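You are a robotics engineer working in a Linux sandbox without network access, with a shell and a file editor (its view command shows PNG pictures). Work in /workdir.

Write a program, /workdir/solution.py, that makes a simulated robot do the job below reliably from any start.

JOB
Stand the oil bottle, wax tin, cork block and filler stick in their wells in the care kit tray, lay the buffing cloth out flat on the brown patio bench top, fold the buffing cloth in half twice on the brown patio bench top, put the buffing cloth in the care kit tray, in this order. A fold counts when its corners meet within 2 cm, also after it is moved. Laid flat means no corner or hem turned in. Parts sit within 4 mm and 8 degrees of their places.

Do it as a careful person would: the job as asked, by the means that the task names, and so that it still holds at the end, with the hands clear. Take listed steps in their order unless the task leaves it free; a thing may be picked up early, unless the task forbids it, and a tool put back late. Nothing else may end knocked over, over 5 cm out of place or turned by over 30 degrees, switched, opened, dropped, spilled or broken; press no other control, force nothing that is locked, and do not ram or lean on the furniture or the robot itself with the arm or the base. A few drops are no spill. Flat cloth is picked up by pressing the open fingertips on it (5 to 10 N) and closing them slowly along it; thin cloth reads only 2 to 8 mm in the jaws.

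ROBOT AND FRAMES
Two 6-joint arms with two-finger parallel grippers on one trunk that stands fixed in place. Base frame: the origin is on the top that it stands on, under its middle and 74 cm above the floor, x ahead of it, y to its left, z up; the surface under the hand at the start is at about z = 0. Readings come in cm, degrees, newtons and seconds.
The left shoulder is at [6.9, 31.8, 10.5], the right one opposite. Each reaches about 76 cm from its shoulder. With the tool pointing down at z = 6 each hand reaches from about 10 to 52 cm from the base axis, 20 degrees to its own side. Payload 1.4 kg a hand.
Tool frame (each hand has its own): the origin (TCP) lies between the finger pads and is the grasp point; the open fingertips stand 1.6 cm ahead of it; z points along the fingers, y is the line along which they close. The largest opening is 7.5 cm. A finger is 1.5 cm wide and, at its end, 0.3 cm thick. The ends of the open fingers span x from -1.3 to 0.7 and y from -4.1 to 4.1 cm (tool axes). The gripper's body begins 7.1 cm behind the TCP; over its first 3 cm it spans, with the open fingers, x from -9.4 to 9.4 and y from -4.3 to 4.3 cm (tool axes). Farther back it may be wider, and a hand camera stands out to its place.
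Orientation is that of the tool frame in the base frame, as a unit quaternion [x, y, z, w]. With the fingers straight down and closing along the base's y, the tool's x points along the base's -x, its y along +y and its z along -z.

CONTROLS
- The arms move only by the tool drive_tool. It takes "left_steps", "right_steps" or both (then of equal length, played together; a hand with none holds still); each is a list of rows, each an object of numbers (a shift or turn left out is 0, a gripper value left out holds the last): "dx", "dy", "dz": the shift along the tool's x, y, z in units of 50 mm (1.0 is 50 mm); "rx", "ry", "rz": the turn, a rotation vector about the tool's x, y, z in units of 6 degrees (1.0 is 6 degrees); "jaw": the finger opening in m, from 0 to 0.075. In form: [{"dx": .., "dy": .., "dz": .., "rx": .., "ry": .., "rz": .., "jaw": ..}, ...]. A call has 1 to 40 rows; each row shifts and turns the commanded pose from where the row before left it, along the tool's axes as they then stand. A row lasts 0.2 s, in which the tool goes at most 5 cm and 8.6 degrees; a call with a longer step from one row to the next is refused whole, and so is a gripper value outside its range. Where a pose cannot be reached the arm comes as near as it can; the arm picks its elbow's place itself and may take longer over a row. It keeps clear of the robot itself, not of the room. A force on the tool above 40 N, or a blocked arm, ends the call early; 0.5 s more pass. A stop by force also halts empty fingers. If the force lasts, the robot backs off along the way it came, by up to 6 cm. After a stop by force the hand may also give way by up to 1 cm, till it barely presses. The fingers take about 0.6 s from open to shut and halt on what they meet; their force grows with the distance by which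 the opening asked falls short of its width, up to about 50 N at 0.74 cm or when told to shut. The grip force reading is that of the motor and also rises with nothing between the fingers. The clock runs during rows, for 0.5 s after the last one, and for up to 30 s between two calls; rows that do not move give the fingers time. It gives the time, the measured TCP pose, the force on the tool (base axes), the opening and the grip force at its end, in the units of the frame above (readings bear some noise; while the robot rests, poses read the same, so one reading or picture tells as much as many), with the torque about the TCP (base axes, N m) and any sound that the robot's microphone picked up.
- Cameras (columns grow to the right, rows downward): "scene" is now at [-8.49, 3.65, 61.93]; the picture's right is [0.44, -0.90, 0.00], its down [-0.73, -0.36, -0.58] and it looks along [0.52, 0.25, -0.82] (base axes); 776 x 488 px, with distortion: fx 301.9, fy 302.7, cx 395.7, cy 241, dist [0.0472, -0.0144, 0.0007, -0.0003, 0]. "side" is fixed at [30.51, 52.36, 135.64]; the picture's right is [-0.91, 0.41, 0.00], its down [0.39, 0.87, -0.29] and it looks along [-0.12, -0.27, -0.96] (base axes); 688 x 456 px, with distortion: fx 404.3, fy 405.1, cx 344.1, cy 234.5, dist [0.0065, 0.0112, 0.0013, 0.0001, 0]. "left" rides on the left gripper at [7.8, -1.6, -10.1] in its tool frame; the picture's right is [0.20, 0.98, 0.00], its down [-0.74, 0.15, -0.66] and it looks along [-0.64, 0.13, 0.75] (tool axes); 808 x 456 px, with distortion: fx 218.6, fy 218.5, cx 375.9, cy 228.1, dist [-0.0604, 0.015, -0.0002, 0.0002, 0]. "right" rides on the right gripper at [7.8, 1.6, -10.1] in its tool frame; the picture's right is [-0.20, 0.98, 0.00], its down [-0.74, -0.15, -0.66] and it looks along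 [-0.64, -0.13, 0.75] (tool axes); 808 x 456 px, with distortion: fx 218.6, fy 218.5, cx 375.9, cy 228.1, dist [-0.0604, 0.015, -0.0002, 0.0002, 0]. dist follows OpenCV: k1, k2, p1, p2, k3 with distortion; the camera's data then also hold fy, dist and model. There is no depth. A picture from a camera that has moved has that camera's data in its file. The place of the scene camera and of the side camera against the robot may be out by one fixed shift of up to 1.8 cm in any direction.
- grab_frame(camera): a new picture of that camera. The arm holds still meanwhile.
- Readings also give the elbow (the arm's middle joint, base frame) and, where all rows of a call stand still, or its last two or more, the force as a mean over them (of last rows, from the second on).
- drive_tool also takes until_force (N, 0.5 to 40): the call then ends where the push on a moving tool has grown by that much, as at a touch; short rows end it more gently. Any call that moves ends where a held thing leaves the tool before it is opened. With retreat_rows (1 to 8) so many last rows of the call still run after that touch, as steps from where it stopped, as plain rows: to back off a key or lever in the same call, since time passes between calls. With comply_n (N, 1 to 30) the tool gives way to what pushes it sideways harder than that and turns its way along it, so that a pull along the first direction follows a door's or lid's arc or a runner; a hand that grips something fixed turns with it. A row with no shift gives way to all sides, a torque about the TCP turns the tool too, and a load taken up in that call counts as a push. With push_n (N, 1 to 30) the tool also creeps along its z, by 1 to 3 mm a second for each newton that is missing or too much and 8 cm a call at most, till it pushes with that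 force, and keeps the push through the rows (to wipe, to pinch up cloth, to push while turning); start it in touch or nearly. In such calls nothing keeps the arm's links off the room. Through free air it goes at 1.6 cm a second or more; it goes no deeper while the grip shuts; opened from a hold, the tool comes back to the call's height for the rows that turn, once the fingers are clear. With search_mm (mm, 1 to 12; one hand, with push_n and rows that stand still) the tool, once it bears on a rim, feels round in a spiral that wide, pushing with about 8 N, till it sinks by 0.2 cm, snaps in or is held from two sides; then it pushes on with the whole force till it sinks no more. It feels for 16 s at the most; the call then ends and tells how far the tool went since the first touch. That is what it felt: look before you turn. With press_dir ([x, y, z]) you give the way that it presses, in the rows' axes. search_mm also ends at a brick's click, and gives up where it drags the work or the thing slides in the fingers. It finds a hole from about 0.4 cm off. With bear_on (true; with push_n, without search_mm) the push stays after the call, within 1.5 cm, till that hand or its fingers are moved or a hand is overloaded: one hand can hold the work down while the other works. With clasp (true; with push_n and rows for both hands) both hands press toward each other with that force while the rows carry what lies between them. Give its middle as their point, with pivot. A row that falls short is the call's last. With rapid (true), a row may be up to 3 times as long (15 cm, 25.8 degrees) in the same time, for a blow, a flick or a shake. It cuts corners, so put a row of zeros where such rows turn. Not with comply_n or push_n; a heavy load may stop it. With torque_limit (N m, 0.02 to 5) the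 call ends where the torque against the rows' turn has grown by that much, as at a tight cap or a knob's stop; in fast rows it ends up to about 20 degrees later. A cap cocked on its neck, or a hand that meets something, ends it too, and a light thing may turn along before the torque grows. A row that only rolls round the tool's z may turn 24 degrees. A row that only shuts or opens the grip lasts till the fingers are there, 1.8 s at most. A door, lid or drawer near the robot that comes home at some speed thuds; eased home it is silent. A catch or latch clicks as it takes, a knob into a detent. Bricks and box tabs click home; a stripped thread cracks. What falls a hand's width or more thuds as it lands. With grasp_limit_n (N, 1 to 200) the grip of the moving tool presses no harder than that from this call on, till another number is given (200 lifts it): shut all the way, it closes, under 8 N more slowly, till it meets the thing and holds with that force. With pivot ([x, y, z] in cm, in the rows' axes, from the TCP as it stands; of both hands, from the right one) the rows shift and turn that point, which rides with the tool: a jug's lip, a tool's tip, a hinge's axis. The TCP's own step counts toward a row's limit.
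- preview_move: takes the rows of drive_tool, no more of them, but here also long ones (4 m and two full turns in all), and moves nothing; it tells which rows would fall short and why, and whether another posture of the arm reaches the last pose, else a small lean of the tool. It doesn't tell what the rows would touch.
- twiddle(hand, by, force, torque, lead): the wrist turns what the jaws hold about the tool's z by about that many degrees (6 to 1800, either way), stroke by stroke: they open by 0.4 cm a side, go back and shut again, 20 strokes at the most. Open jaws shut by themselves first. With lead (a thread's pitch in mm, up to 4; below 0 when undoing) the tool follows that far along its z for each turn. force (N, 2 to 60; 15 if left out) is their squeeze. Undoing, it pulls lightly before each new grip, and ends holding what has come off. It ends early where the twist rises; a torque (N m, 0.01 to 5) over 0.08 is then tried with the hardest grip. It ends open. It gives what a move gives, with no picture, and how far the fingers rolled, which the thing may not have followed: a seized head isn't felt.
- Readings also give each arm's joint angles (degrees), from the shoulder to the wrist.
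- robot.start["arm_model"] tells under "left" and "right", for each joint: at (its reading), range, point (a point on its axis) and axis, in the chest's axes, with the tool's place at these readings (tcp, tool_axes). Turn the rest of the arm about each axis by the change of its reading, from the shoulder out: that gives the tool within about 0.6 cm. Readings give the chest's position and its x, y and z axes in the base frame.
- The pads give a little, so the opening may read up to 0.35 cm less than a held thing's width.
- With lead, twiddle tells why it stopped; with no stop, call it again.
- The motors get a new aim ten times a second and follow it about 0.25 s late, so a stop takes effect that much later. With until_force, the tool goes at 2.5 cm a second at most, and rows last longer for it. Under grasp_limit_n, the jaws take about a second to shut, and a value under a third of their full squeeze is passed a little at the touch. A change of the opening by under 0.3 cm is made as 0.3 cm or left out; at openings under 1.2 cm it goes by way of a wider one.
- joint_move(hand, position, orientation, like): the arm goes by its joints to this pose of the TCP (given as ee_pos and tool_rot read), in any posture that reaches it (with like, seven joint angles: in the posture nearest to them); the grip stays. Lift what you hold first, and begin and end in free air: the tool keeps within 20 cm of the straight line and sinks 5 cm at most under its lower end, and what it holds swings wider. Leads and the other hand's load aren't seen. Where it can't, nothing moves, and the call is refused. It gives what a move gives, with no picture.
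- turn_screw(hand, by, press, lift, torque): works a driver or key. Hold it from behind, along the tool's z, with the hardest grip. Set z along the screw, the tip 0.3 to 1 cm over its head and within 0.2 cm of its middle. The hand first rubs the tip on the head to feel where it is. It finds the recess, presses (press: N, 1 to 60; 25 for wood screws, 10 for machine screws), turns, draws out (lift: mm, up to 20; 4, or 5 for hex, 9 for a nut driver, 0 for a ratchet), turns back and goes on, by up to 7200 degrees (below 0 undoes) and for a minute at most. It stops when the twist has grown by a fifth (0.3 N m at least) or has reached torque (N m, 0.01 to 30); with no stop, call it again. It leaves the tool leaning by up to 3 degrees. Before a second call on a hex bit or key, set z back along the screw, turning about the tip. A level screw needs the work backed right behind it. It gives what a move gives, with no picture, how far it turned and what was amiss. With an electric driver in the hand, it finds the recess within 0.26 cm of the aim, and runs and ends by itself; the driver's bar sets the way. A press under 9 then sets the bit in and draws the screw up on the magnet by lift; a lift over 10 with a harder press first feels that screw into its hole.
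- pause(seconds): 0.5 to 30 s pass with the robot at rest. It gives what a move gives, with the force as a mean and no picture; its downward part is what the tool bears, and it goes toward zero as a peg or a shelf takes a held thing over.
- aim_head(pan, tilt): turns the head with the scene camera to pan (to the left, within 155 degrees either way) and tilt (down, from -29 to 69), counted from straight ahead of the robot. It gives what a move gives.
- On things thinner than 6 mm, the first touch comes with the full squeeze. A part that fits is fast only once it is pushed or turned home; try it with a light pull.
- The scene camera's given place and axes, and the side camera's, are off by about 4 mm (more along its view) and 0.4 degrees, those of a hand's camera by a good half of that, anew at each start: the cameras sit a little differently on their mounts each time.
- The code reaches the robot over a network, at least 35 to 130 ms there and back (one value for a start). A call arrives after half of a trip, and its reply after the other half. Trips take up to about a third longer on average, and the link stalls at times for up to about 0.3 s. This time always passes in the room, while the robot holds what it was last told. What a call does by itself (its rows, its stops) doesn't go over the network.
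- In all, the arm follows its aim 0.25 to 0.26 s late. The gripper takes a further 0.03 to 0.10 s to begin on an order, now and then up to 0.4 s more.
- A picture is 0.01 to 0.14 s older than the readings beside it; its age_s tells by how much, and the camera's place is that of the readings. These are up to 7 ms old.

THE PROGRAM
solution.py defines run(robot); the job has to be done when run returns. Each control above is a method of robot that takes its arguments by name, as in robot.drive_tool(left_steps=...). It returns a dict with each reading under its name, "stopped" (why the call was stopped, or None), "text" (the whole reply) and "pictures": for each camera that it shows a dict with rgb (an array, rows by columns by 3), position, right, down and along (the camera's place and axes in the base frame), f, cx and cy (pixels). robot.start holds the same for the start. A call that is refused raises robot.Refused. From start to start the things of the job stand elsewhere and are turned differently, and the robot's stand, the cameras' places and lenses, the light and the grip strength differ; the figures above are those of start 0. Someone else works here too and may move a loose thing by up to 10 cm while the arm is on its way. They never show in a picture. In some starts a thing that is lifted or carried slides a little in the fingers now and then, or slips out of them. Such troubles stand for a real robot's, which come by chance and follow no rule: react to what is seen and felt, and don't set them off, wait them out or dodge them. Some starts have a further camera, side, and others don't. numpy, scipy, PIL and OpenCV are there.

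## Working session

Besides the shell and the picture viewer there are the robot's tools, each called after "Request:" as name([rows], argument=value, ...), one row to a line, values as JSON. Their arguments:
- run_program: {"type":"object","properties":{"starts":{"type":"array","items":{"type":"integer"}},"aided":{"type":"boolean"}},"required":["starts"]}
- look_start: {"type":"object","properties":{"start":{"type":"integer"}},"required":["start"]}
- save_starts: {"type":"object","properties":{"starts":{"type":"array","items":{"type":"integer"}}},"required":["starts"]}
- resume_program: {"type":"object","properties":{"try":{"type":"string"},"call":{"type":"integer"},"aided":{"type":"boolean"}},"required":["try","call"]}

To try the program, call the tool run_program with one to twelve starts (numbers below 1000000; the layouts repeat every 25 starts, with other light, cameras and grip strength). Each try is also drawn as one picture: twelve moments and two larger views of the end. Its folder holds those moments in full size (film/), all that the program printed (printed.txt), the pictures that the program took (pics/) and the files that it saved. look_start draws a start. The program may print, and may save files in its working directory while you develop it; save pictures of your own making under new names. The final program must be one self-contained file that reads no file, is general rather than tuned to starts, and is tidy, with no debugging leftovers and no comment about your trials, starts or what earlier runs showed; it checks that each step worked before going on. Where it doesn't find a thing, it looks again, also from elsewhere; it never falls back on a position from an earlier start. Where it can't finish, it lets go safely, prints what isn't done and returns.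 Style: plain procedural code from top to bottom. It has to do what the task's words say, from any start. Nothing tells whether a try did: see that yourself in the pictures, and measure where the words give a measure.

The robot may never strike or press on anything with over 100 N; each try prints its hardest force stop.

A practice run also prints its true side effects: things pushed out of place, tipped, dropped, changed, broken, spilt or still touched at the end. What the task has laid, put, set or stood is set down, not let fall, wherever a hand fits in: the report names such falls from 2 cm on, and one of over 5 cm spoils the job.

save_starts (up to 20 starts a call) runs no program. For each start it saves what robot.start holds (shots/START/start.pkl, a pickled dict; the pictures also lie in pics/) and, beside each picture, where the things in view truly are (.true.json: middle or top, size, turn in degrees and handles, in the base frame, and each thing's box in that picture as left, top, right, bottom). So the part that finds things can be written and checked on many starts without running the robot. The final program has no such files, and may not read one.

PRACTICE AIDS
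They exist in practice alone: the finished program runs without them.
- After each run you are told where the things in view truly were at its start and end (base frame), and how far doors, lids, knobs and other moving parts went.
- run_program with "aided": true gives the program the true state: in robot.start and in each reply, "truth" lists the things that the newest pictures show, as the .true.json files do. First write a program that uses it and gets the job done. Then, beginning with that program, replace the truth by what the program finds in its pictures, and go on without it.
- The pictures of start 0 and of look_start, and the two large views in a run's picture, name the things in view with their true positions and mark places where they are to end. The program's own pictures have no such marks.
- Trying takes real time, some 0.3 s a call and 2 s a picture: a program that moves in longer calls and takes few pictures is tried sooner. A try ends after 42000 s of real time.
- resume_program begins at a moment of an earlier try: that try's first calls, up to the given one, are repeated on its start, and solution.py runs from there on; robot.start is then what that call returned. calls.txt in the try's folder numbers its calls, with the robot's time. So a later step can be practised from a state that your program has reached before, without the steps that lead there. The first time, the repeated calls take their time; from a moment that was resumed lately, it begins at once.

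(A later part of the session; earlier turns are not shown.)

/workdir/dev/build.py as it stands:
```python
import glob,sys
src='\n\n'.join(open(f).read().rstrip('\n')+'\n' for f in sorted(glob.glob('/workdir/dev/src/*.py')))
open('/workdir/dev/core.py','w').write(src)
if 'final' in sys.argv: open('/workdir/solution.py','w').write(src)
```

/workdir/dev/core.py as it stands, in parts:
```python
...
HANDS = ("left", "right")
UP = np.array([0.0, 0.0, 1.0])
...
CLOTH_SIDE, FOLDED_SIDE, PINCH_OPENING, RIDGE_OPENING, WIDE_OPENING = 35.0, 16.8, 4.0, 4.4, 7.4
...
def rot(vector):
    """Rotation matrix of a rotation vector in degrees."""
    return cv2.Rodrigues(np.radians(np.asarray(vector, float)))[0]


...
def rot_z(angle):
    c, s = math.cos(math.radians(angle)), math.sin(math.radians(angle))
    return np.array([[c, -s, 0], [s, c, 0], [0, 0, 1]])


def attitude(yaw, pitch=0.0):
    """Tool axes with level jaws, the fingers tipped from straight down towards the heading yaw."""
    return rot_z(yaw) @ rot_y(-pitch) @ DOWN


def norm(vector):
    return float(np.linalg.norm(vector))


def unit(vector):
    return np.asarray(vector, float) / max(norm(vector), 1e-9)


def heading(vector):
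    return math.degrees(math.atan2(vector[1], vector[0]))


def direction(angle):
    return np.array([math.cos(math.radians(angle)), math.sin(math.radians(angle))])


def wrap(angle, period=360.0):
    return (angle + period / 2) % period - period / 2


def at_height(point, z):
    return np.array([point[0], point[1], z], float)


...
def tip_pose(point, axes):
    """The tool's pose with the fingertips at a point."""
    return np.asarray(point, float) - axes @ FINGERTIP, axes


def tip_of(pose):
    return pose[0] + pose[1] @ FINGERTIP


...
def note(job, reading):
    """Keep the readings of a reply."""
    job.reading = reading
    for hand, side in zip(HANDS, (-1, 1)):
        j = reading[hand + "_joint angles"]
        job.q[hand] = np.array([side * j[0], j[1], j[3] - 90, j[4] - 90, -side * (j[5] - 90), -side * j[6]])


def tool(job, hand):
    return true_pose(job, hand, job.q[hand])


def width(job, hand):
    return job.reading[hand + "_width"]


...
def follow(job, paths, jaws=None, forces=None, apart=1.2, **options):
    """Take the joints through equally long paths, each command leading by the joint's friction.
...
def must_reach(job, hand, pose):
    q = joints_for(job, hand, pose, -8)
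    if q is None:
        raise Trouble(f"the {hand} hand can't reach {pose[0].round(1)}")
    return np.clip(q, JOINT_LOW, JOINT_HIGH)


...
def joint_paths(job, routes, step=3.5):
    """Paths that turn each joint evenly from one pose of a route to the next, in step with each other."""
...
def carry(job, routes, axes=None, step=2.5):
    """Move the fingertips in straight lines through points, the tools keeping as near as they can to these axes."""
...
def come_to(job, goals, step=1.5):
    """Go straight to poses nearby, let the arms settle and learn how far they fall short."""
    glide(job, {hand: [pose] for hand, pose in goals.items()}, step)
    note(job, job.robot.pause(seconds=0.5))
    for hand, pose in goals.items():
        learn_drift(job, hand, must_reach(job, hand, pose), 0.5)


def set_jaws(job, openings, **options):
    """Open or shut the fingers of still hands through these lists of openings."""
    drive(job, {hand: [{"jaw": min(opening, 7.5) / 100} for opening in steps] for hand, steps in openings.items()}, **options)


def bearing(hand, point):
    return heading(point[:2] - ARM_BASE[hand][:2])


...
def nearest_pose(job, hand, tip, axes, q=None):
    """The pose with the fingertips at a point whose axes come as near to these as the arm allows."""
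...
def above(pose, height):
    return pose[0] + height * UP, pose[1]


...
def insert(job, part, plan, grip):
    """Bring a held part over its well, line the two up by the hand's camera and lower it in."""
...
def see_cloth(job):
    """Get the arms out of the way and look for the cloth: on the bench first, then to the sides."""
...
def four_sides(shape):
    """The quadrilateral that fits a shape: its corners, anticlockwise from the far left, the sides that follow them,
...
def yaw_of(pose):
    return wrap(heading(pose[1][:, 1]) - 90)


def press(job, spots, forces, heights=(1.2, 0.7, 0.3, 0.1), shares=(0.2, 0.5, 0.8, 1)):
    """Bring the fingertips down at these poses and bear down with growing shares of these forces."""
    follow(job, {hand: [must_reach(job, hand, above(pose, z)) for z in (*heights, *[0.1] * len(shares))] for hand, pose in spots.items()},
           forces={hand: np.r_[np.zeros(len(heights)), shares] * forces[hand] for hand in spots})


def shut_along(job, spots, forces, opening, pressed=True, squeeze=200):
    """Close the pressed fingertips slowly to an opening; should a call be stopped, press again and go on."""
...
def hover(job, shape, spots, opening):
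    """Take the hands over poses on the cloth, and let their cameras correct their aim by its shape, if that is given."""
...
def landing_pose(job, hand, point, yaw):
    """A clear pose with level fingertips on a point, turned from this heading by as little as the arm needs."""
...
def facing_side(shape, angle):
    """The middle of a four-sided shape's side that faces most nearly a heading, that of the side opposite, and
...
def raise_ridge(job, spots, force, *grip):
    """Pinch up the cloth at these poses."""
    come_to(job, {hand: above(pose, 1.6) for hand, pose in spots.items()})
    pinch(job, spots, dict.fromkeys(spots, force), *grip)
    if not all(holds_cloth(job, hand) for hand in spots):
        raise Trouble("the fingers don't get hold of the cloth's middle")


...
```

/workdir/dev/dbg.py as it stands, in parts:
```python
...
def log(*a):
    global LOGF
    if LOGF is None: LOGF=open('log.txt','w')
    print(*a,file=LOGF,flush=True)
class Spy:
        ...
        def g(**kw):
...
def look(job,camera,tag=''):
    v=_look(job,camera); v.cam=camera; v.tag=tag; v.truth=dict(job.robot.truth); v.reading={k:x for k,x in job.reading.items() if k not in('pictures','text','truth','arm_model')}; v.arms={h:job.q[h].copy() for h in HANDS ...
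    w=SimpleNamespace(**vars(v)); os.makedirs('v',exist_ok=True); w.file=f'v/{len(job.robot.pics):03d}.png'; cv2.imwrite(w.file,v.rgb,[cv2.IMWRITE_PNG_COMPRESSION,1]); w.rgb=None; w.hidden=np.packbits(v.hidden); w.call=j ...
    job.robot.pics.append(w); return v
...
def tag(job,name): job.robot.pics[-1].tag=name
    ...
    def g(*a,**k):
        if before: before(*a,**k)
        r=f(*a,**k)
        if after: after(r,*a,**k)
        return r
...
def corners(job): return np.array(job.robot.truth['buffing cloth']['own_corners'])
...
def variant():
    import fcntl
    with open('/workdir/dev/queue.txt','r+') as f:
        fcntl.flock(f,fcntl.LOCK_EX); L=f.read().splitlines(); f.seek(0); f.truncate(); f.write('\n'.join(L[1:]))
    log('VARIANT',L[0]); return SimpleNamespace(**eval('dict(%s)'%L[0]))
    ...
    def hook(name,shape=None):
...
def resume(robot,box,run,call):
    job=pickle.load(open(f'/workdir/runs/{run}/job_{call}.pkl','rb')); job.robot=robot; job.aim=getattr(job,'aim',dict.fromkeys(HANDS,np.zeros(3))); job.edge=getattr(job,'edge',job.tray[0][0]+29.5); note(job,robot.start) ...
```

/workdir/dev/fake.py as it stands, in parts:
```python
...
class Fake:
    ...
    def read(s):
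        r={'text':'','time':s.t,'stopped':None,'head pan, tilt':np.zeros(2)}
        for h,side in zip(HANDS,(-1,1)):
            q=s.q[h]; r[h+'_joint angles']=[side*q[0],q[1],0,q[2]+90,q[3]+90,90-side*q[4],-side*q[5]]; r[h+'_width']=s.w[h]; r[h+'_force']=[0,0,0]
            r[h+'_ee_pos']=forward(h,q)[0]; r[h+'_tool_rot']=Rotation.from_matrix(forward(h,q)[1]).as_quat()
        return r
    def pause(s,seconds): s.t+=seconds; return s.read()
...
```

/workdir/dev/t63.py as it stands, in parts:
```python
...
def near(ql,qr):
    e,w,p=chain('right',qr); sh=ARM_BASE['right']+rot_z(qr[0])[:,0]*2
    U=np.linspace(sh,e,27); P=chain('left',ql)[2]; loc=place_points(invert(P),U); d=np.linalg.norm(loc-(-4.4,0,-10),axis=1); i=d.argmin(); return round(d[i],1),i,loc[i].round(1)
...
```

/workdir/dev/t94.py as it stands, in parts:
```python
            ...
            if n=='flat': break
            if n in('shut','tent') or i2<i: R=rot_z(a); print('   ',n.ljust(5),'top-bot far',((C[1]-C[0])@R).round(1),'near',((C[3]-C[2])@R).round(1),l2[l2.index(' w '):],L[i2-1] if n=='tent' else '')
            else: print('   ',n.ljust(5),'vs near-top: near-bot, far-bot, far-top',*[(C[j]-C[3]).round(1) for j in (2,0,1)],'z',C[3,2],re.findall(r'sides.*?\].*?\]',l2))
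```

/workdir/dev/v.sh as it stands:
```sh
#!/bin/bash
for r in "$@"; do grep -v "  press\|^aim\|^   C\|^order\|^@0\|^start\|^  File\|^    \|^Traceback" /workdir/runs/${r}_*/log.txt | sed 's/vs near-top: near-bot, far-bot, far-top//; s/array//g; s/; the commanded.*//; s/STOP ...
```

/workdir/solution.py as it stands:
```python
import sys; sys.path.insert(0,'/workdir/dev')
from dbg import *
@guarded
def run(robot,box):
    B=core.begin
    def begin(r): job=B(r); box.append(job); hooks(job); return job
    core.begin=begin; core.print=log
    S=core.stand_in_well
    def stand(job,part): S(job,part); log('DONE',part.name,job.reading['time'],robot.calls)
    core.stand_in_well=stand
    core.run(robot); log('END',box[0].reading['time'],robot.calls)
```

```bash
cd /workdir/dev
cat > x_f1.py <<'E'
import sys; sys.path.insert(0,'/workdir/dev')
from dbg import *
def gather(job,spots,F,stop):
    come_to(job,{h:above(p,1.6) for h,p in spots.items()})
    press(job,spots,dict.fromkeys(spots,F)); shut_along(job,spots,dict.fromkeys(spots,F),stop)
def unpress(job,spots,op):
    follow(job,{h:[must_reach(job,h,above(p,z)) for z in (.1,.4,1.,1.4)] for h,p in spots.items()})
    set_jaws(job,{h:[op] for h in spots})
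@guarded
def run(robot,box):
    v=variant(); g=lambda k,d:getattr(v,k,d); job=resume(robot,box,v.run,v.call)
    shape=see_cloth(job); fold,hems,angle=facing_side(shape,125)
    job.hook('fold',shape); C=corners(job); line=wrap(angle-180); X=direction(line+90)
    o=np.argsort(C[:,:2]@X); o=[*sorted(o[2:],key=lambda k:C[k,2]),*sorted(o[:2],key=lambda k:C[k,2])]
    core.check_grips=lambda job:None
    def rep(tag,flat=False):
        look(job,'scene',tag); C=corners(job)[o]; D=np.linalg.norm(C[:,None]-C,axis=-1); R=rot_z(line+90)
        if flat: log(tag.ljust(6),'top-bot far',((C[1]-C[0])@R).round(1),'near',((C[3]-C[2])@R).round(1),'w',[width(job,h) for h in HANDS])
        else: log(tag.ljust(6),'near-top',C[3],'near-bot, far-bot, far-top',*[(C[k]-C[3]).round(1) for k in (2,0,1)],'MAX',D.max().round(1),'w',[width(job,h) for h in HANDS])
        return C
    rep('start',True)
    hems=hems+X*((C.mean(0)[:2]-hems)@X)+.25*X; fold=fold+.25*X
    spots={"left":tip_pose(at_height(fold+1.1*direction(line),0),attitude(line,30)),
           "right":tip_pose(at_height(hems-g('inR',2.4)*direction(line),g('zR',0)),attitude(line,g('pR',-12)))}
    hover(job,shape,spots,7.4); R={'right':spots['right']}; L={'left':spots['left']}
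    n=g('n',1); F=g('F',20.)
    if n==1: raise_ridge(job,spots,F,1.6,8)
    else:
        gather(job,spots,F,g('stop',3.0)); shut_along(job,L,{'left':F},1.6); shut_along(job,L,{'left':4.},0,False,8)
        for k in range(1,n):
            unpress(job,R,7.4); look(job,'right',f'up{k}')
            carry(job,{'left':[at_height(tip_of(spots['left']),g('zL',2.2)*k)]},step=1); rep(f'g{k}',True); look(job,'right',f'lift{k}')
            gather(job,R,g('F2',10.),g('stop',3.0) if k<n-1 else 1.6)
        look(job,'right','mid'); shut_along(job,R,{'right':4.},0,False,g('lim',200))
    rep('shut',True); look(job,'right','shut')
    dz=g('zL',2.2)*(n-1); spots['left']=spots['left']
    apart=norm((tip_of(spots['left'])-tip_of(spots['right']))[:2]); first=tip_of(spots['left'])[:2]
    def move(stops):
        routes={h:[] for h in HANDS}
        for (point,z,share,lean),h in itertools.product(stops,HANDS):
            a=line+share*(-89-line); up=rot(at_height(lean*direction(a),0))
            tip=at_height(point+(h=='right')*(apart+.3+.7*share)*direction(a),z)-(h=='right')*dz*up[:,2]
            routes[h].append(nearest_pose(job,h,tip,up@rot_z(a-line)@spots[h][1],job.q[h]))
        follow(job,joint_paths(job,routes,2),apart=-1.5)
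    move([(first,7+dz/2,0,0)]); rep('tent',True); look(job,'right','tent')
    start=np.array([46.,-13.]); l1=g('l1',40); l2=g('l2',40)
    move([(first+w*(start-first),z,s,s*40) for w,z,s in((0,11,.2),(.1,15,.5),(.3,19,.8),(1,20,1))])
    move([(np.array([job.edge+1.5,-13]),20,1,l1)]); note(job,job.robot.pause(seconds=1)); rep('hang'); look(job,'right','hang')
    move([(np.array([x,-13]),z,1,l) for x,z,l in((job.edge+1.5,11,l1),(job.edge-4,10,l1),(job.edge-21,9,l2),(29,4.5+dz*.5,l2))]); rep('laid')
    set_jaws(job,dict.fromkeys(HANDS,[PINCH_OPENING]))
    carry(job,{h:[tip_of(tool(job,h))+(0,s,5),tip_of(tool(job,h))+(3,4*s,9)] for h,s in zip(HANDS,(1,-1))},step=2)
    shape=see_cloth(job); job.hook('fold',shape); C=rep('end')
    if not g('square',0): return
    q=four_sides(shape); back={'left':landing_pose(job,'left',q.corners[1]+(2.5,-8),bearing('left',q.corners[1]))}
    for way in v.square:
        d=direction(way); side=direction(90 if way==180 else 180); a=C[:,:2]@d
        p0=C[:,:2].mean(0); p0=p0+side*((C[:,:2]@side).max()+.3-p0@side); s0=p0+d*(a.min()-1.3-p0@d); length=a.max()-a.min()+1.3+g('over',.3)
        sp={'right':landing_pose(job,'right',s0,way-90 if way==90 else 90),**back}
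        log('push',way,s0,length,'yaw',yaw_of(sp['right']))
        hover(job,shape,sp,0); come_to(job,{h:above(p,1.6) for h,p in sp.items()}); press(job,sp,{'left':7.,'right':g('Fs',3.)})
        path=[must_reach(job,'right',(sp['right'][0]+at_height(d*length*s,.1),sp['right'][1])) for s in np.linspace(.15,1,7)]
        follow(job,{'right':path},forces={'right':[g('Fs',3.)]*7}); rep('pushed'); log('   tip',tip_of(tool(job,'right'))); look(job,'right','pushed')
        carry(job,{'right':[tip_of(tool(job,'right'))+at_height(-.7*d,1),tip_of(tool(job,'right'))+at_height(-d,5)]},step=1); rep('off'); look(job,'right','off')
        carry(job,{'left':[tip_of(tool(job,'left'))+5*UP]},step=2); shape=see_cloth(job); C=rep('free')
E
cp x_f1.py ../solution.py; python3 build.py
cat > queue.txt <<'E'
run='125_start130',call=7,square=(180,90)
run='125_start130',call=7,n=2,pR=-40,inR=1.6,zR=.4,l1=60
run='125_start130',call=7,n=3,pR=-40,inR=1.6,zR=.4,l1=60
E
```

```text
(no output)
```

Request:
resume_program(try="125_start130", call=357, aided=true)

```text
start 130: the program ran to its end; ended at 751 s after 43 calls; force stops 0; side effects: ck cloth is still touched; picture: runs/146_start130/film.png
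truly, at the start (base frame, cm): worktop oil bottle middle [50.2, 34.7, 5.2], turned 119.0 degrees; wax tin middle [39.8, -10.5, 1.9], turned -20.0 degrees; cork block middle [54.2, 0.0, 1.9], turned 137.0 degrees; filler stick middle [59.3, 22.9, 3.4], turned 0.0 degrees; buffing cloth middle [9.4, 66.1, 2.1], its own corners [[22.5, 68.5, 0.4], [10.2, 70.7, 0.1], [-3.1, 69.0, 0.1], [5.3, 56.1, 0.1]], 20% lying open; brown patio bench top top [27.0, -15.0, 0.0], turned -90.0 degrees; care kit tray top [28.6, 17.0, 0.6], turned -90.0 degrees; care kit tray middle [32.5, 17.0, 1.8], turned 90.0 degrees
truly, at the end (base frame, cm): worktop oil bottle middle [44.7, 8.1, 5.8], turned 55.0 degrees; wax tin middle [44.5, 14.8, 2.5], turned -19.0 degrees; cork block middle [44.6, 21.9, 2.5], turned -90.0 degrees; filler stick middle [44.7, 26.8, 4.0], turned -13.0 degrees; buffing cloth middle [33.0, -21.8, 0.4], its own corners [[40.3, -31.0, 0.1], [39.9, -30.5, 1.6], [41.0, -30.0, 0.5], [40.5, -30.6, 0.3]], 26% lying open; brown patio bench top top [27.0, -15.0, 0.0], turned -90.0 degrees; care kit tray top [28.6, 17.0, 0.6], turned -90.0 degrees; care kit tray middle [32.5, 17.0, 1.8], turned 90.0 degrees
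```

Request:
resume_program(try="125_start130", call=357, aided=true)

```text
start 130: the program ran to its end; ended at 746 s after 47 calls; force stops 0; side effects: none; picture: runs/147_start130/film.png
truly, at the start (base frame, cm): worktop oil bottle middle [50.2, 34.7, 5.2], turned 119.0 degrees; wax tin middle [39.8, -10.5, 1.9], turned -20.0 degrees; cork block middle [54.2, 0.0, 1.9], turned 137.0 degrees; filler stick middle [59.3, 22.9, 3.4], turned 0.0 degrees; buffing cloth middle [9.4, 66.1, 2.1], its own corners [[22.5, 68.5, 0.4], [10.2, 70.7, 0.1], [-3.1, 69.0, 0.1], [5.3, 56.1, 0.1]], 20% lying open; brown patio bench top top [27.0, -15.0, 0.0], turned -90.0 degrees; care kit tray top [28.6, 17.0, 0.6], turned -90.0 degrees; care kit tray middle [32.5, 17.0, 1.8], turned 90.0 degrees
truly, at the end (base frame, cm): worktop oil bottle middle [44.7, 8.1, 5.8], turned 55.0 degrees; wax tin middle [44.5, 14.8, 2.5], turned -19.0 degrees; cork block middle [44.6, 21.9, 2.5], turned -90.0 degrees; filler stick middle [44.7, 26.8, 4.0], turned -13.0 degrees; buffing cloth middle [32.9, -21.6, 0.4], its own corners [[40.4, -30.9, 0.1], [40.1, -30.6, 0.5], [41.9, -30.0, 1.0], [40.1, -30.9, 0.3]], 26% lying open; brown patio bench top top [27.0, -15.0, 0.0], turned -90.0 degrees; care kit tray top [28.6, 17.0, 0.6], turned -90.0 degrees; care kit carton middle [4.5, -61.0, 5.5], turned 96.0 degrees
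```

```bash
cd /workdir/dev; ./v.sh 146 147; cat raw.py
```

```text
VARIANT run='125_start130',call=7,square=(180,90)
  pinch left [ 33.6 -13.1] yaw -64 tilt 30 off [-0.1 -0.2  0.6] w 0.45
  pinch right [ 39.4 -25.9] yaw -64 tilt 12 off [-0.3 -0.1 -0. ] w 1.57
shut   top-bot far [-0.7  0.2  0.1] near [-0.3  0.   0.2] w [0.45, 1.57]
tent   top-bot far [-0.8  0.3  0.1] near [-0.3  0.   0.2] w [0.45, 1.45]
hang   near-top [ 61.6 -29.8   5.2] near-bot, far-bot, far-top [0.2 0.4 0. ] [ 2.6  0.9 -1.1] [1.9 0.2 0.8] MAX 3.0 w [0.45, 1.45]
laid   near-top [ 40.7 -31.    0.1] near-bot, far-bot, far-top [0.2 0.4 0.2] [1.6 0.9 0.9] [0.  0.2 0.4] MAX 2.0 w [0.43, 1.45]
@1 fold call 28 t 726 open 0.26 cover 0.27 sides [17.4 18.1 19.1 17.7] gaps [0.4 0.3 0.3 0.8] pairs [0.4 0.5 0.5 1.6 1.9 2.1] w [4.04, 3.94]
end    near-top [ 40.5 -31.    0.1] near-bot, far-bot, far-top [0.3 0.4 0.2] [1.7 0.9 0.9] [0.  0.3 0.4] MAX 2.1 w [4.04, 3.94]
push 180 [ 43.5 -29.8] 3.3000000000000025 yaw 90.0
pushed near-top [ 39.8 -31.1   0.1] near-bot, far-bot, far-top [0.1 0.6 0.1] [0.2 1.1 0.4] [-0.5  0.8  1.7] MAX 1.9 w [0.0, 0.0]
   tip [ 41.02 -29.76  -0.31]
off    near-top [ 40.3 -31.    0.1] near-bot, far-bot, far-top [0.2 0.4 0.2] [0.7 1.  0.4] [-0.4  0.5  1.5] MAX 1.6 w [0.0, 0.0]
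FAILED Traceback (most recent call last):
core.Trouble: the arms would meet

VARIANT run='125_start130',call=7,n=2,pR=-40,inR=1.6,zR=.4,l1=60
STOP in row 10 (left hand)
STOP in row 3 (left hand)
g1     top-bot far [-0.6  0.3  0.1] near [-0.2  0.1  0.2] w [0.46, 7.4]
shut   top-bot far [-1.   0.2 -0.1] near [-0.2 -0.1  0.2] w [0.46, 0.34]
tent   top-bot far [-1.3  0.2 -0.2] near [-0.2 -0.   0.2] w [0.46, 0.34]
hang   near-top [ 63.4 -32.3   7.4] near-bot, far-bot, far-top [0.4 0.2 0.8] [ 4.6  1.  -1.1] [3.9 0.1 1.7] MAX 4.8 w [0.46, 0.34]
laid   near-top [ 40.4 -30.9   0.1] near-bot, far-bot, far-top [-0.2  0.   0.2] [1.6 0.9 0.9] [-0.2  0.3  0.4] MAX 2.1 w [0.45, 0.34]
@1 fold call 46 t 746 open 0.26 cover 0.27 sides [17.4 17.8 19.1 17.6] gaps [0.4 0.3 0.3 0.7] pairs [0.4 0.4 0.6 2.  2.  2.1] w [3.94, 4.04]
end    near-top [ 40.4 -30.9   0.1] near-bot, far-bot, far-top [-0.3  0.   0.2] [1.5 0.9 0.9] [-0.3  0.3  0.4] MAX 2.1 w [3.94, 4.04]
"""raw.py run tags cols scale [crop x0,y0,x1,y1]: the logged pictures as they are, true corners marked"""
from show import *
ims=[];lab=[]; tags=sys.argv[2].split(','); crop=eval(sys.argv[5]) if len(sys.argv)>5 else None
for d in sorted(sum([glob.glob(f'/workdir/runs/{r}*') for r in sys.argv[1].split(',')],[])):
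    run=d.split('/')[-1]; job,V=load(run,lambda v:v.tag)
    for v in V:
        if v.tag and any(v.tag.startswith(t) for t in tags):
            im=v.rgb[:,:,::-1].copy(); t=v.truth.get('buffing cloth')
            for k,p in enumerate(t['own_corners']):
                c=tuple(int(x) for x in project(v,np.array(p,float))); cv2.circle(im,c,1,(0,0,255),-1); cv2.putText(im,str(k),(c[0]+5,c[1]),0,.35,(255,0,0),1)
            if crop: im=im[crop[1]:crop[3],crop[0]:crop[2]]
            else: im=cv2.resize(im,(776,460))
            ims.append(im); lab.append(run[9:]+' '+v.tag)
mont(ims,int(sys.argv[3]),float(sys.argv[4]),'/workdir/dev/m1.png',lab)
```

```bash
cd /workdir/dev; python3 raw.py 146,147 shut,tent,hang,pushed,off,up,lift,mid 4 0.62; grep -c . ../runs/146*/log.txt
```

```text
37
```

View /workdir/dev/m1.png

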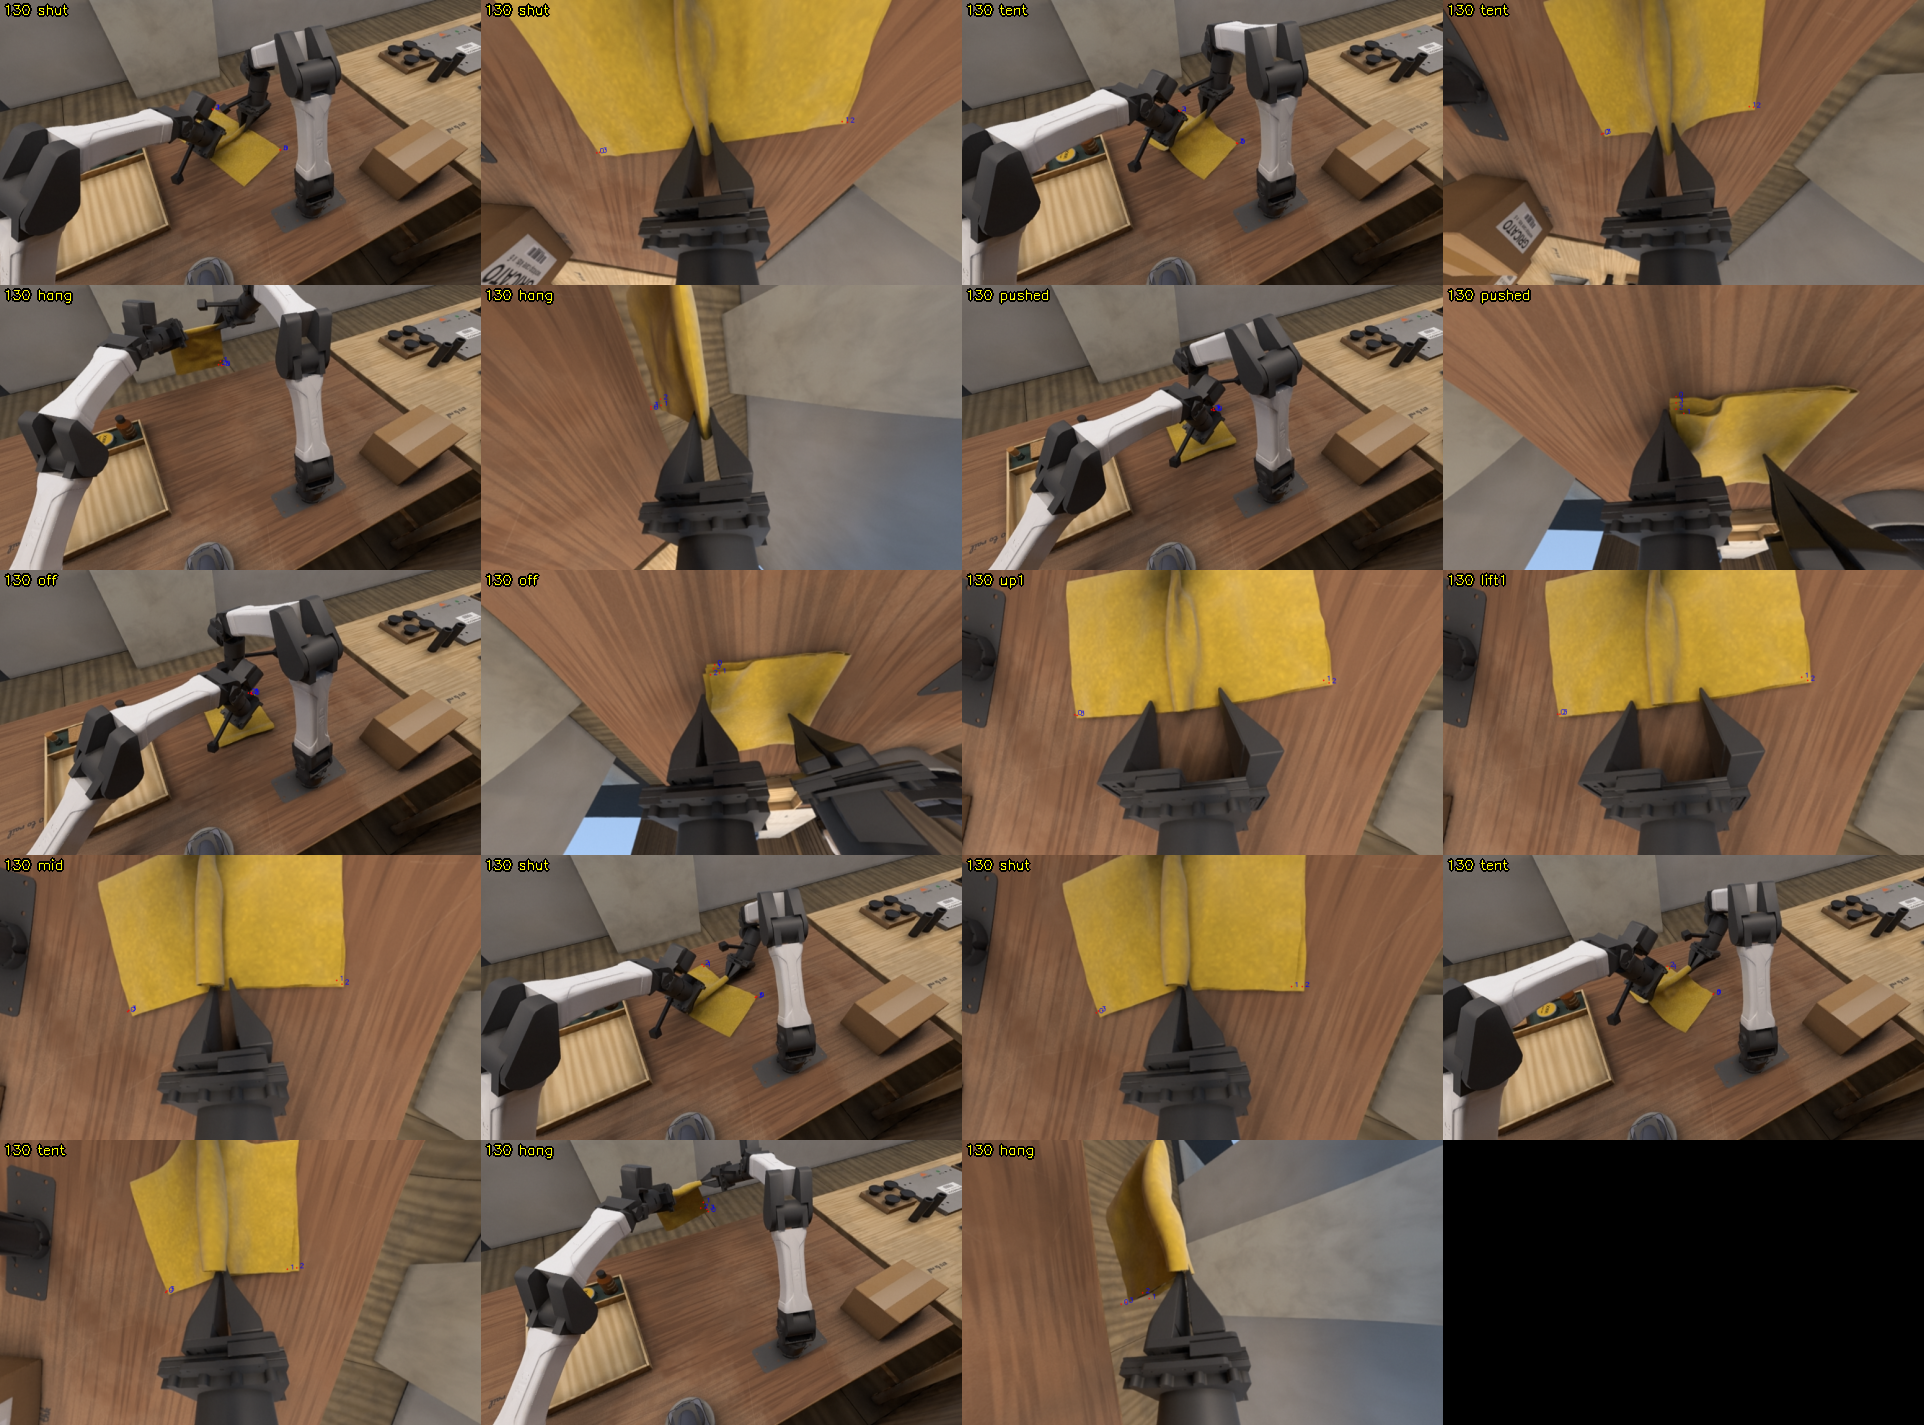

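```bash
cd /workdir/dev
cat > t101.py <<'E'
import sys,glob,re
from dbg import *
for run in sys.argv[1:]:
  for f in sorted(glob.glob(f'/workdir/runs/{run}*/log.txt')):
    L=open(f).read().splitlines(); H=[(l,np.array(eval(L[i+1][5:])),i) for i,l in enumerate(L) if l.startswith('@') and L[i+1].startswith('   C')]
    for k,(l,C,i) in enumerate(H):
        if ' tent ' not in l or ' flat ' not in H[k-1][0] or k+2>=len(H) or ' hang ' not in H[k+1][0]: continue
        C0=H[k-1][1]; o=np.argsort(C0[:,0]); near=sorted(o[:2],key=lambda j:-C0[j,1]); far=sorted(o[2:],key=lambda j:-C0[j,1])
        mL=(C0[near[0]]+C0[far[0]])/2; mR=(C0[near[1]]+C0[far[1]])/2; u=unit(mL-mR)
        print(f.split('/')[3],H[k-1][0].split(' t ')[0],'farL',far[0],'width',round(norm(mL-mR),1),'near',round(norm(C0[near[0]]-C0[near[1]]),1),'far',round(norm(C0[far[0]]-C0[far[1]]),1),'skew',round(heading(u)-90),end=' | ')
        for j,uu in((k-1,u),(k,u),(k+1,np.array([0,1,0])),(k+2,np.array([0,1,0]))):
            C=H[j][1]; print(H[j][0].split()[1],[float(round((C[far[m]]-C[near[m]])@uu,1)) for m in(0,1)],end=' ')
        print('w',round(norm(C[far[0]]-C[far[1]]),1),round(norm(C[near[0]]-C[near[1]]),1))
E
python3 t101.py 145 123 12[4-9] 117
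```

```text
145_start150 @4 flat call 269 farL 3 width 35.1 near 35.5 far 34.7 skew 3 | flat [-2.2, -1.4] tent [-1.5, -0.9] hang [-1.2, -0.8] fold [-1.4, -0.7] w 34.7 35.4
145_start152 @5 flat call 325 farL 3 width 34.9 near 35.5 far 34.2 skew -2 | flat [-1.7, -0.4] tent [-1.8, -1.1] hang [-1.2, -0.5] fold [-1.2, -0.5] w 34.7 35.4
145_start152 @21 flat call 547 farL 0 width 34.9 near 34.3 far 35.4 skew -1 | flat [1.7, 0.7] tent [1.9, 0.8] hang [1.5, 0.4] fold [1.2, 0.5] w 35.4 34.7
145_start154 @5 flat call 275 farL 2 width 33.9 near 32.6 far 35.3 skew 3 | flat [0.8, -1.9] tent [1.4, -0.4] hang [2.4, 0.0] fold [0.8, -0.4] w 35.0 33.8
145_start155 @8 flat call 350 farL 0 width 35.1 near 35.4 far 34.9 skew -5 | flat [0.9, 1.3] tent [0.8, 1.0] hang [1.2, 1.3] fold [0.7, 1.3] w 35.0 35.7
145_start157 @7 flat call 397 farL 0 width 34.9 near 34.9 far 34.8 skew -1 | flat [0.3, 0.5] tent [0.1, 0.1] hang [0.3, 0.5] fold [0.0, 0.5] w 34.9 35.4
145_start158 @15 flat call 539 farL 3 width 35.0 near 35.1 far 34.9 skew 5 | flat [0.2, 0.4] tent [-0.9, -0.2] hang [-0.3, 0.3] fold [-0.5, 0.4] w 34.7 35.6
117_start138 @13 flat call 458 farL 1 width 35.2 near 35.4 far 35.0 skew 4 | flat [-1.0, -0.6] tent [-0.6, -0.3] hang [-0.5, 0.1] fold [-0.1, 0.3] w 35.0 35.5
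117_start140 @13 flat call 473 farL 1 width 35.4 near 35.7 far 35.1 skew -5 | flat [-1.0, -0.4] tent [-0.8, -0.5] hang [-0.2, 0.2] fold [-0.1, 0.2] w 35.2 35.5
117_start141 @19 flat call 565 farL 1 width 34.8 near 35.3 far 34.3 skew -4 | flat [-0.0, 0.9] tent [-0.3, 0.2] hang [-0.5, 0.0] fold [-0.6, 0.5] w 34.3 35.5
117_start142 @5 flat call 283 farL 1 width 35.1 near 35.0 far 35.1 skew -1 | flat [-1.5, -1.6] tent [-0.2, -0.7] hang [0.2, -0.7] fold [-0.5, -0.9] w 35.5 35.1
117_start143 @9 flat call 422 farL 2 width 34.8 near 34.6 far 35.0 skew 1 | flat [-2.0, -2.5] tent [-0.8, -0.5] hang [0.3, 0.3] fold [0.6, 0.6] w 35.2 35.4
117_start143 @16 flat call 516 farL 2 width 35.1 near 35.3 far 34.8 skew 0 | flat [-1.0, -0.6] tent [-0.3, -0.5] hang [0.6, 0.5] fold [0.8, 0.7] w 35.4 35.5
117_start145 @7 flat call 328 farL 1 width 35.4 near 35.4 far 35.4 skew -2 | flat [-0.5, -0.5] tent [-0.6, -0.7] hang [-0.4, -0.5] fold [-0.2, -0.3] w 35.1 35.0
117_start146 @6 flat call 355 farL 2 width 34.7 near 34.9 far 34.4 skew 0 | flat [-0.6, -0.1] tent [-0.5, -0.3] hang [0.6, 0.2] fold [-0.2, 0.1] w 34.5 34.8
117_start148 @10 flat call 410 farL 1 width 35.0 near 35.1 far 35.0 skew -6 | flat [-0.4, -0.3] tent [-0.3, -0.6] hang [-0.4, -0.5] fold [-0.1, -0.5] w 35.2 34.8
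```

```bash
cd /workdir/dev; cat > t102.py <<'E'
import sys,glob,re
from dbg import *
for run in sys.argv[1:]:
  for f in sorted(glob.glob(f'/workdir/runs/{run}*/log.txt')):
    L=open(f).read().splitlines(); H=[(l,np.array(eval(L[i+1][5:])),i) for i,l in enumerate(L) if l.startswith('@') and L[i+1].startswith('   C')]
    for k,(l,C,i) in enumerate(H):
        if ' flat ' not in l or float(l.split('open ')[1].split()[0])<.9: continue
        d=lambda a,b:float(round(norm(C[a]-C[b]),1))
        nxt=next((x for x in L[i+2:i+12] if x.startswith(('lay','turn','@','TROUBLE'))),'')
        print(f.split('/')[3][:3],f.split('/')[3][-3:],l.split(' t ')[0][:22].ljust(22),'d02',d(0,2),'d13',d(1,3),'sides',[d(j,(j+1)%4) for j in range(4)],'z',C[:,2],l[l.index('open'):],'->',nxt[:8],nxt[-5:])
E
python3 t102.py 145 | cut -c1-230
```

```text
145 150 @3 flat call 246       d02 50.4 d13 48.8 sides [35.4, 35.2, 35.3, 34.5] z [0.1 0.2 0.1 0.1] open 0.98 cover 1.01 sides [35.3 35.4 35.3 34.5] gaps [0.9 0.1 0.3 1.4] -> @4 flat   0.1]
145 150 @4 flat call 269       d02 50.7 d13 48.2 sides [34.2, 35.5, 35.5, 34.7] z [0.1 0.2 0.1 0.1] open 0.96 cover 0.99 sides [35.8 35.2 33.8 33.4] gaps [0.7 0.5 0.1 0.1] -> @5 tent  0.27]
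145 151 @4 flat call 271       d02 48.8 d13 40.2 sides [34.7, 33.5, 27.3, 31.7] z [1.8 0.9 1.9 0.1] open 0.92 cover 1.00 sides [25.1 63.8 37.1 59.5] gaps [ 2.4 26.6  2.3  0.1] -> lay [[46 True 
145 151 @8 flat call 358       d02 48.8 d13 44.8 sides [34.1, 34.7, 30.9, 32.8] z [0.6 0.4 0.4 0.1] open 0.93 cover 0.97 sides [34.1 35.5 34.3 34.1] gaps [0.1 3.6 0.5 0.4] -> @9 flat   0.2]
145 151 @9 flat call 381       d02 48.4 d13 46.8 sides [35.1, 35.2, 32.0, 32.5] z [0.6 0.4 0.5 0.1] open 0.94 cover 0.98 sides [34.3 34.6 34.9 34.7] gaps [0.1 2.8 0.2 0.2] -> @10 flat  0.1]
145 151 @10 flat call 404      d02 49.3 d13 46.3 sides [34.9, 35.1, 32.4, 33.0] z [0.6 0.4 0.4 0.1] open 0.96 cover 1.00 sides [34.8 34.8 34.9 35. ] gaps [0.1 2.9 0.3 0.1] -> lay [[56  OVER
145 151 @13 flat call 467      d02 49.3 d13 45.9 sides [35.0, 34.2, 32.1, 33.5] z [0.1 0.1 0.1 1.3] open 0.95 cover 0.99 sides [33.7 35.  35.2 35.5] gaps [3.4 0.1 0.7 0.7] -> @14 flat  0.3]
145 151 @14 flat call 490      d02 50.7 d13 44.2 sides [34.9, 34.2, 32.4, 33.1] z [0.1 0.1 0.1 1.2] open 0.93 cover 0.97 sides [34.6 34.5 33.9 34.6] gaps [3.1 0.  0.2 0.3] -> @15 flat  0.7]
145 151 @15 flat call 513      d02 50.9 d13 42.6 sides [35.1, 33.9, 30.7, 33.1] z [0.1 0.1 0.1 1.1] open 0.9 cover 0.94 sides [32.9 33.4 34.6 34.4] gaps [2.6 0.1 0.2 0.7] -> lay [[47  OVER
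145 152 @4 flat call 302       d02 49.0 d13 46.8 sides [34.8, 31.9, 34.8, 34.0] z [0.1 0.1 0.2 0.1] open 0.94 cover 0.96 sides [34.6 35.2 32.2 34.2] gaps [1.  1.2 0.  0.3] -> @5 flat   0.1]
145 152 @5 flat call 325       d02 50.4 d13 48.9 sides [35.5, 35.5, 34.2, 35.2] z [0.1 0.1 0.1 0.1] open 0.97 cover 0.99 sides [34.4 35.9 33.8 34. ] gaps [0.4 0.4 0.1 0.1] -> @6 tent   0.2]
145 152 @18 flat call 483      d02 47.0 d13 47.4 sides [31.5, 34.4, 32.5, 34.9] z [0.1 0.6 0.2 0.1] open 0.9 cover 0.86 sides [28.4 34.7 30.4 35.2] gaps [0.1 1.4 0.4 0.9] -> lay [[23 alse 
145 152 @19 flat call 506      d02 50.3 d13 48.5 sides [34.8, 34.4, 35.3, 35.3] z [0.1 0.6 0.2 0.1] open 0.99 cover 1.01 sides [35.1 35.3 34.9 34.8] gaps [0.5 1.1 0.3 0.7] -> TROUBLE  d one
145 152 @20 flat call 524      d02 47.3 d13 49.5 sides [34.8, 33.9, 33.9, 34.4] z [0.1 0.5 0.2 0.1] open 0.92 cover 0.94 sides [34.6 34.7 32.9 33. ] gaps [0.2 1.3 0.1 0.1] -> @21 flat  0.3]
145 152 @21 flat call 547      d02 50.2 d13 48.5 sides [34.8, 34.3, 35.1, 35.4] z [0.1 0.5 0.2 0.1] open 0.97 cover 0.99 sides [34.3 35.1 34.4 34.8] gaps [0.3 0.7 0.5 0.3] -> @22 tent 0.23]
145 153 @13 flat call 460      d02 48.4 d13 43.2 sides [34.5, 33.4, 31.0, 31.0] z [0.2 0.7 1.  0.2] open 0.93 cover 0.94 sides [33.2 34.6 33.4 34.8] gaps [1.1 3.1 0.5 0.1] -> TROUBLE  d one
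145 153 @14 flat call 478      d02 47.1 d13 44.9 sides [34.0, 33.8, 31.3, 31.2] z [0.3 0.3 1.  0.2] open 0.92 cover 0.93 sides [33.9 34.7 33.4 32.7] gaps [0.2 3.  0.2 0.3] -> @15 flat  0.4]
145 153 @15 flat call 501      d02 50.3 d13 43.7 sides [34.8, 35.3, 31.8, 31.6] z [0.2 0.3 0.7 0.2] open 0.96 cover 0.97 sides [33.6 34.8 35.  33.7] gaps [0.1 2.4 0.7 0.4] -> lay [[59  OVER
145 154 @3 flat call 229       d02 49.5 d13 46.8 sides [34.8, 35.2, 33.5, 32.7] z [0.1 0.1 0.3 0.1] open 0.97 cover 0.97 sides [33.6 34.5 34.6 35.1] gaps [1.2 1.6 0.6 0.8] -> @4 flat   0.5]
145 154 @4 flat call 252       d02 49.8 d13 48.2 sides [35.5, 35.2, 34.1, 33.8] z [0.1 0.1 0.2 0.1] open 0.98 cover 1.00 sides [34.6 35.1 34.6 34.5] gaps [0.5 1.1 0.3 0.5] -> @5 flat   0.7]
145 154 @5 flat call 275       d02 48.0 d13 48.7 sides [35.5, 35.3, 33.4, 32.6] z [0.1 0.1 0.1 0.1] open 0.94 cover 0.95 sides [33.4 33.6 34.3 34.5] gaps [0.2 0.6 0.1 0.7] -> @6 tent  0.22]
145 154 @21 flat call 504      d02 49.9 d13 45.6 sides [31.8, 33.1, 35.3, 35.1] z [0.1 1.  0.1 0.1] open 0.97 cover 0.98 sides [34.5 34.  35.2 35. ] gaps [1.4 1.8 0.6 0.8] -> TROUBLE  d one
145 154 @22 flat call 522      d02 47.4 d13 48.6 sides [32.5, 34.0, 34.8, 34.7] z [0.1 1.2 0.1 0.1] open 0.94 cover 0.96 sides [33.8 34.  34.5 34.3] gaps [0.7 1.2 0.1 2.4] -> @23 flat  2.1]
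145 154 @23 flat call 545      d02 47.2 d13 48.9 sides [32.7, 33.1, 35.1, 35.0] z [0.1 1.9 0.1 0.1] open 0.94 cover 0.95 sides [33.4 33.7 34.2 34.3] gaps [0.6 0.9 0.1 2.1] -> lay [[50  OVER
145 155 @3 flat call 241       d02 49.8 d13 45.8 sides [35.3, 35.2, 32.9, 32.1] z [0.1 0.1 1.  0.1] open 0.98 cover 1.00 sides [35.2 34.6 34.7 34.9] gaps [1.  0.3 2.6 0.1] -> @4 flat   0.1]
145 155 @4 flat call 264       d02 50.3 d13 47.6 sides [35.4, 35.3, 33.9, 33.9] z [0.1 0.1 0.6 0.1] open 1.0 cover 1.01 sides [35.5 35.4 34.4 34.8] gaps [0.9 0.5 1.7 0.1] -> @5 flat   0. ]
145 155 @5 flat call 287       d02 50.4 d13 48.9 sides [35.5, 35.3, 34.6, 35.1] z [0.1 0.1 0.6 0.1] open 0.99 cover 1.01 sides [35.6 35.6 34.2 34.6] gaps [0.7 0.6 1.  0. ] -> lay [[58  OVER
145 155 @7 flat call 327       d02 49.2 d13 48.4 sides [34.2, 35.2, 34.1, 34.6] z [0.1 0.1 0.1 0.9] open 0.95 cover 0.98 sides [33.7 35.3 33.8 35.1] gaps [0.7 1.1 0.4 0.1] -> @8 flat   0.1]
145 155 @8 flat call 350       d02 50.5 d13 48.9 sides [35.0, 35.4, 35.4, 34.9] z [0.1 0.1 0.1 0.8] open 0.98 cover 1.00 sides [34.8 35.4 34.2 34.5] gaps [0.3 0.6 0.3 0.1] -> @9 tent  0.29]
145 155 @22 flat call 525      d02 48.9 d13 47.0 sides [34.9, 35.0, 34.3, 31.5] z [0.2 0.1 0.9 0.1] open 0.92 cover 0.93 sides [30.9 34.3 33.2 35.4] gaps [0.8 0.1 1.3 0.1] -> lay [[52 True 
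145 155 @23 flat call 545      d02 49.8 d13 42.4 sides [31.8, 30.1, 34.6, 34.6] z [0.6 0.5 0.6 0.1] open 0.95 cover 0.97 sides [33.6 35.1 34.9 35. ] gaps [3.4 1.  0.6 0.6] -> @24 flat  0.3]
145 156 @4 flat call 264       d02 49.8 d13 49.0 sides [35.2, 34.9, 35.1, 34.5] z [0.4 0.1 0.1 0.1] open 0.98 cover 1.00 sides [34.7 35.3 34.3 34.4] gaps [0.6 0.5 0.3 0.6] -> TROUBLE  reach
145 156 @5 flat call 270       d02 49.8 d13 49.0 sides [35.2, 34.8, 35.0, 34.6] z [0.4 0.1 0.1 0.1] open 0.99 cover 1.00 sides [34.7 35.3 34.3 34.6] gaps [0.6 0.6 0.3 0.6] -> TROUBLE  reach
145 156 @6 flat call 276       d02 49.8 d13 48.6 sides [35.4, 34.3, 34.7, 34.7] z [0.4 0.1 0.1 0.1] open 0.98 cover 0.98 sides [34.1 35.  34.3 34.8] gaps [0.7 0.6 0.4 0.6] -> TROUBLE  reach
145 156 @7 flat call 282       d02 49.7 d13 48.8 sides [35.5, 34.5, 34.6, 34.7] z [0.3 0.1 0.1 0.1] open 0.98 cover 0.99 sides [34.2 35.2 34.2 34.8] gaps [0.6 0.4 0.5 0.6] -> TROUBLE  reach
145 156 @8 flat call 288       d02 49.8 d13 48.8 sides [35.4, 34.6, 34.7, 34.7] z [0.3 0.1 0.1 0.1] open 0.98 cover 0.98 sides [34.2 35.2 34.1 34.8] gaps [0.7 0.4 1.4 0.5] -> TROUBLE  d one
145 156 @9 flat call 306       d02 50.5 d13 46.5 sides [34.1, 34.4, 35.0, 33.7] z [0.1 0.1 0.1 0.1] open 0.92 cover 0.92 sides [34.1 34.6 32.6 32.5] gaps [0.2 0.4 0.2 0.5] -> TROUBLE  18.8]
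145 156 @11 flat call 342      d02 50.2 d13 49.1 sides [35.4, 34.8, 35.2, 34.9] z [0.3 0.1 0.1 0.1] open 0.99 cover 0.99 sides [34.8 35.3 34.3 34.3] gaps [0.6 0.5 0.3 0.7] -> TROUBLE  reach
145 157 @7 flat call 397       d02 49.4 d13 48.9 sides [34.8, 34.9, 34.9, 34.4] z [0.1 0.1 0.9 0.1] open 0.97 cover 0.97 sides [34.2 34.9 34.2 34.5] gaps [0.6 0.4 0.1 0.6] -> @8 tent  0.27]
145 158 @6 flat call 343       d02 49.5 d13 46.9 sides [32.0, 34.4, 35.4, 34.6] z [0.4 0.1 0.1 0.9] open 0.95 cover 0.97 sides [36.7 33.3 32.8 34.8] gaps [1.9 0.9 0.2 0.4] -> @7 flat   0.1]
145 158 @7 flat call 366       d02 49.5 d13 48.3 sides [33.8, 34.5, 35.3, 34.7] z [0.2 0.1 0.1 0.9] open 0.98 cover 1.00 sides [36.1 35.2 33.8 34.5] gaps [1.2 1.  1.1 0.1] -> @8 flat   0.1]
145 158 @8 flat call 389       d02 48.4 d13 49.3 sides [33.2, 35.0, 35.4, 34.5] z [0.2 0.1 0.1 0.8] open 0.94 cover 0.97 sides [36.4 34.1 32.5 34.5] gaps [1.3 1.1 0.6 0.1] -> lay [[55  OVER
145 158 @10 flat call 437      d02 48.9 d13 48.1 sides [34.8, 34.7, 32.8, 35.0] z [0.2 0.7 0.4 0.3] open 0.95 cover 0.94 sides [32.7 35.  34.5 34.1] gaps [1.1 0.2 1.2 0.1] -> TROUBLE  d one
145 158 @11 flat call 455      d02 50.4 d13 47.3 sides [34.3, 35.0, 34.6, 34.2] z [0.2 0.7 0.1 0.3] open 0.94 cover 0.95 sides [34.3 35.1 33.1 32.9] gaps [0.5 0.3 0.6 0.1] -> @12 flat  0.1]
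145 158 @12 flat call 478      d02 50.6 d13 46.9 sides [34.8, 34.9, 34.1, 34.2] z [0.2 0.6 0.4 0.3] open 0.92 cover 0.94 sides [33.6 34.8 33.3 33.1] gaps [0.4 0.2 0.3 0.1] -> lay [[18 alse 
145 158 @13 flat call 498      d02 49.5 d13 49.1 sides [35.3, 34.7, 34.6, 34.8] z [0.2 0.6 0.1 0.3] open 0.96 cover 0.97 sides [32.3 35.9 35.4 33.4] gaps [0.5 0.1 1.1 0.8] -> TROUBLE  d one
145 158 @14 flat call 516      d02 50.3 d13 46.3 sides [35.0, 33.8, 33.2, 34.7] z [0.1 0.5 0.1 0.3] open 0.91 cover 0.91 sides [32.3 33.3 33.7 33.3] gaps [0.3 0.1 0.3 0.3] -> @15 flat  0.1]
145 158 @15 flat call 539      d02 49.4 d13 49.8 sides [35.1, 35.1, 35.2, 34.9] z [0.2 0.6 0.1 0.3] open 0.97 cover 0.99 sides [35.  35.4 33.8 34.1] gaps [0.7 0.1 0.5 0.1] -> @16 tent 0.22]
```

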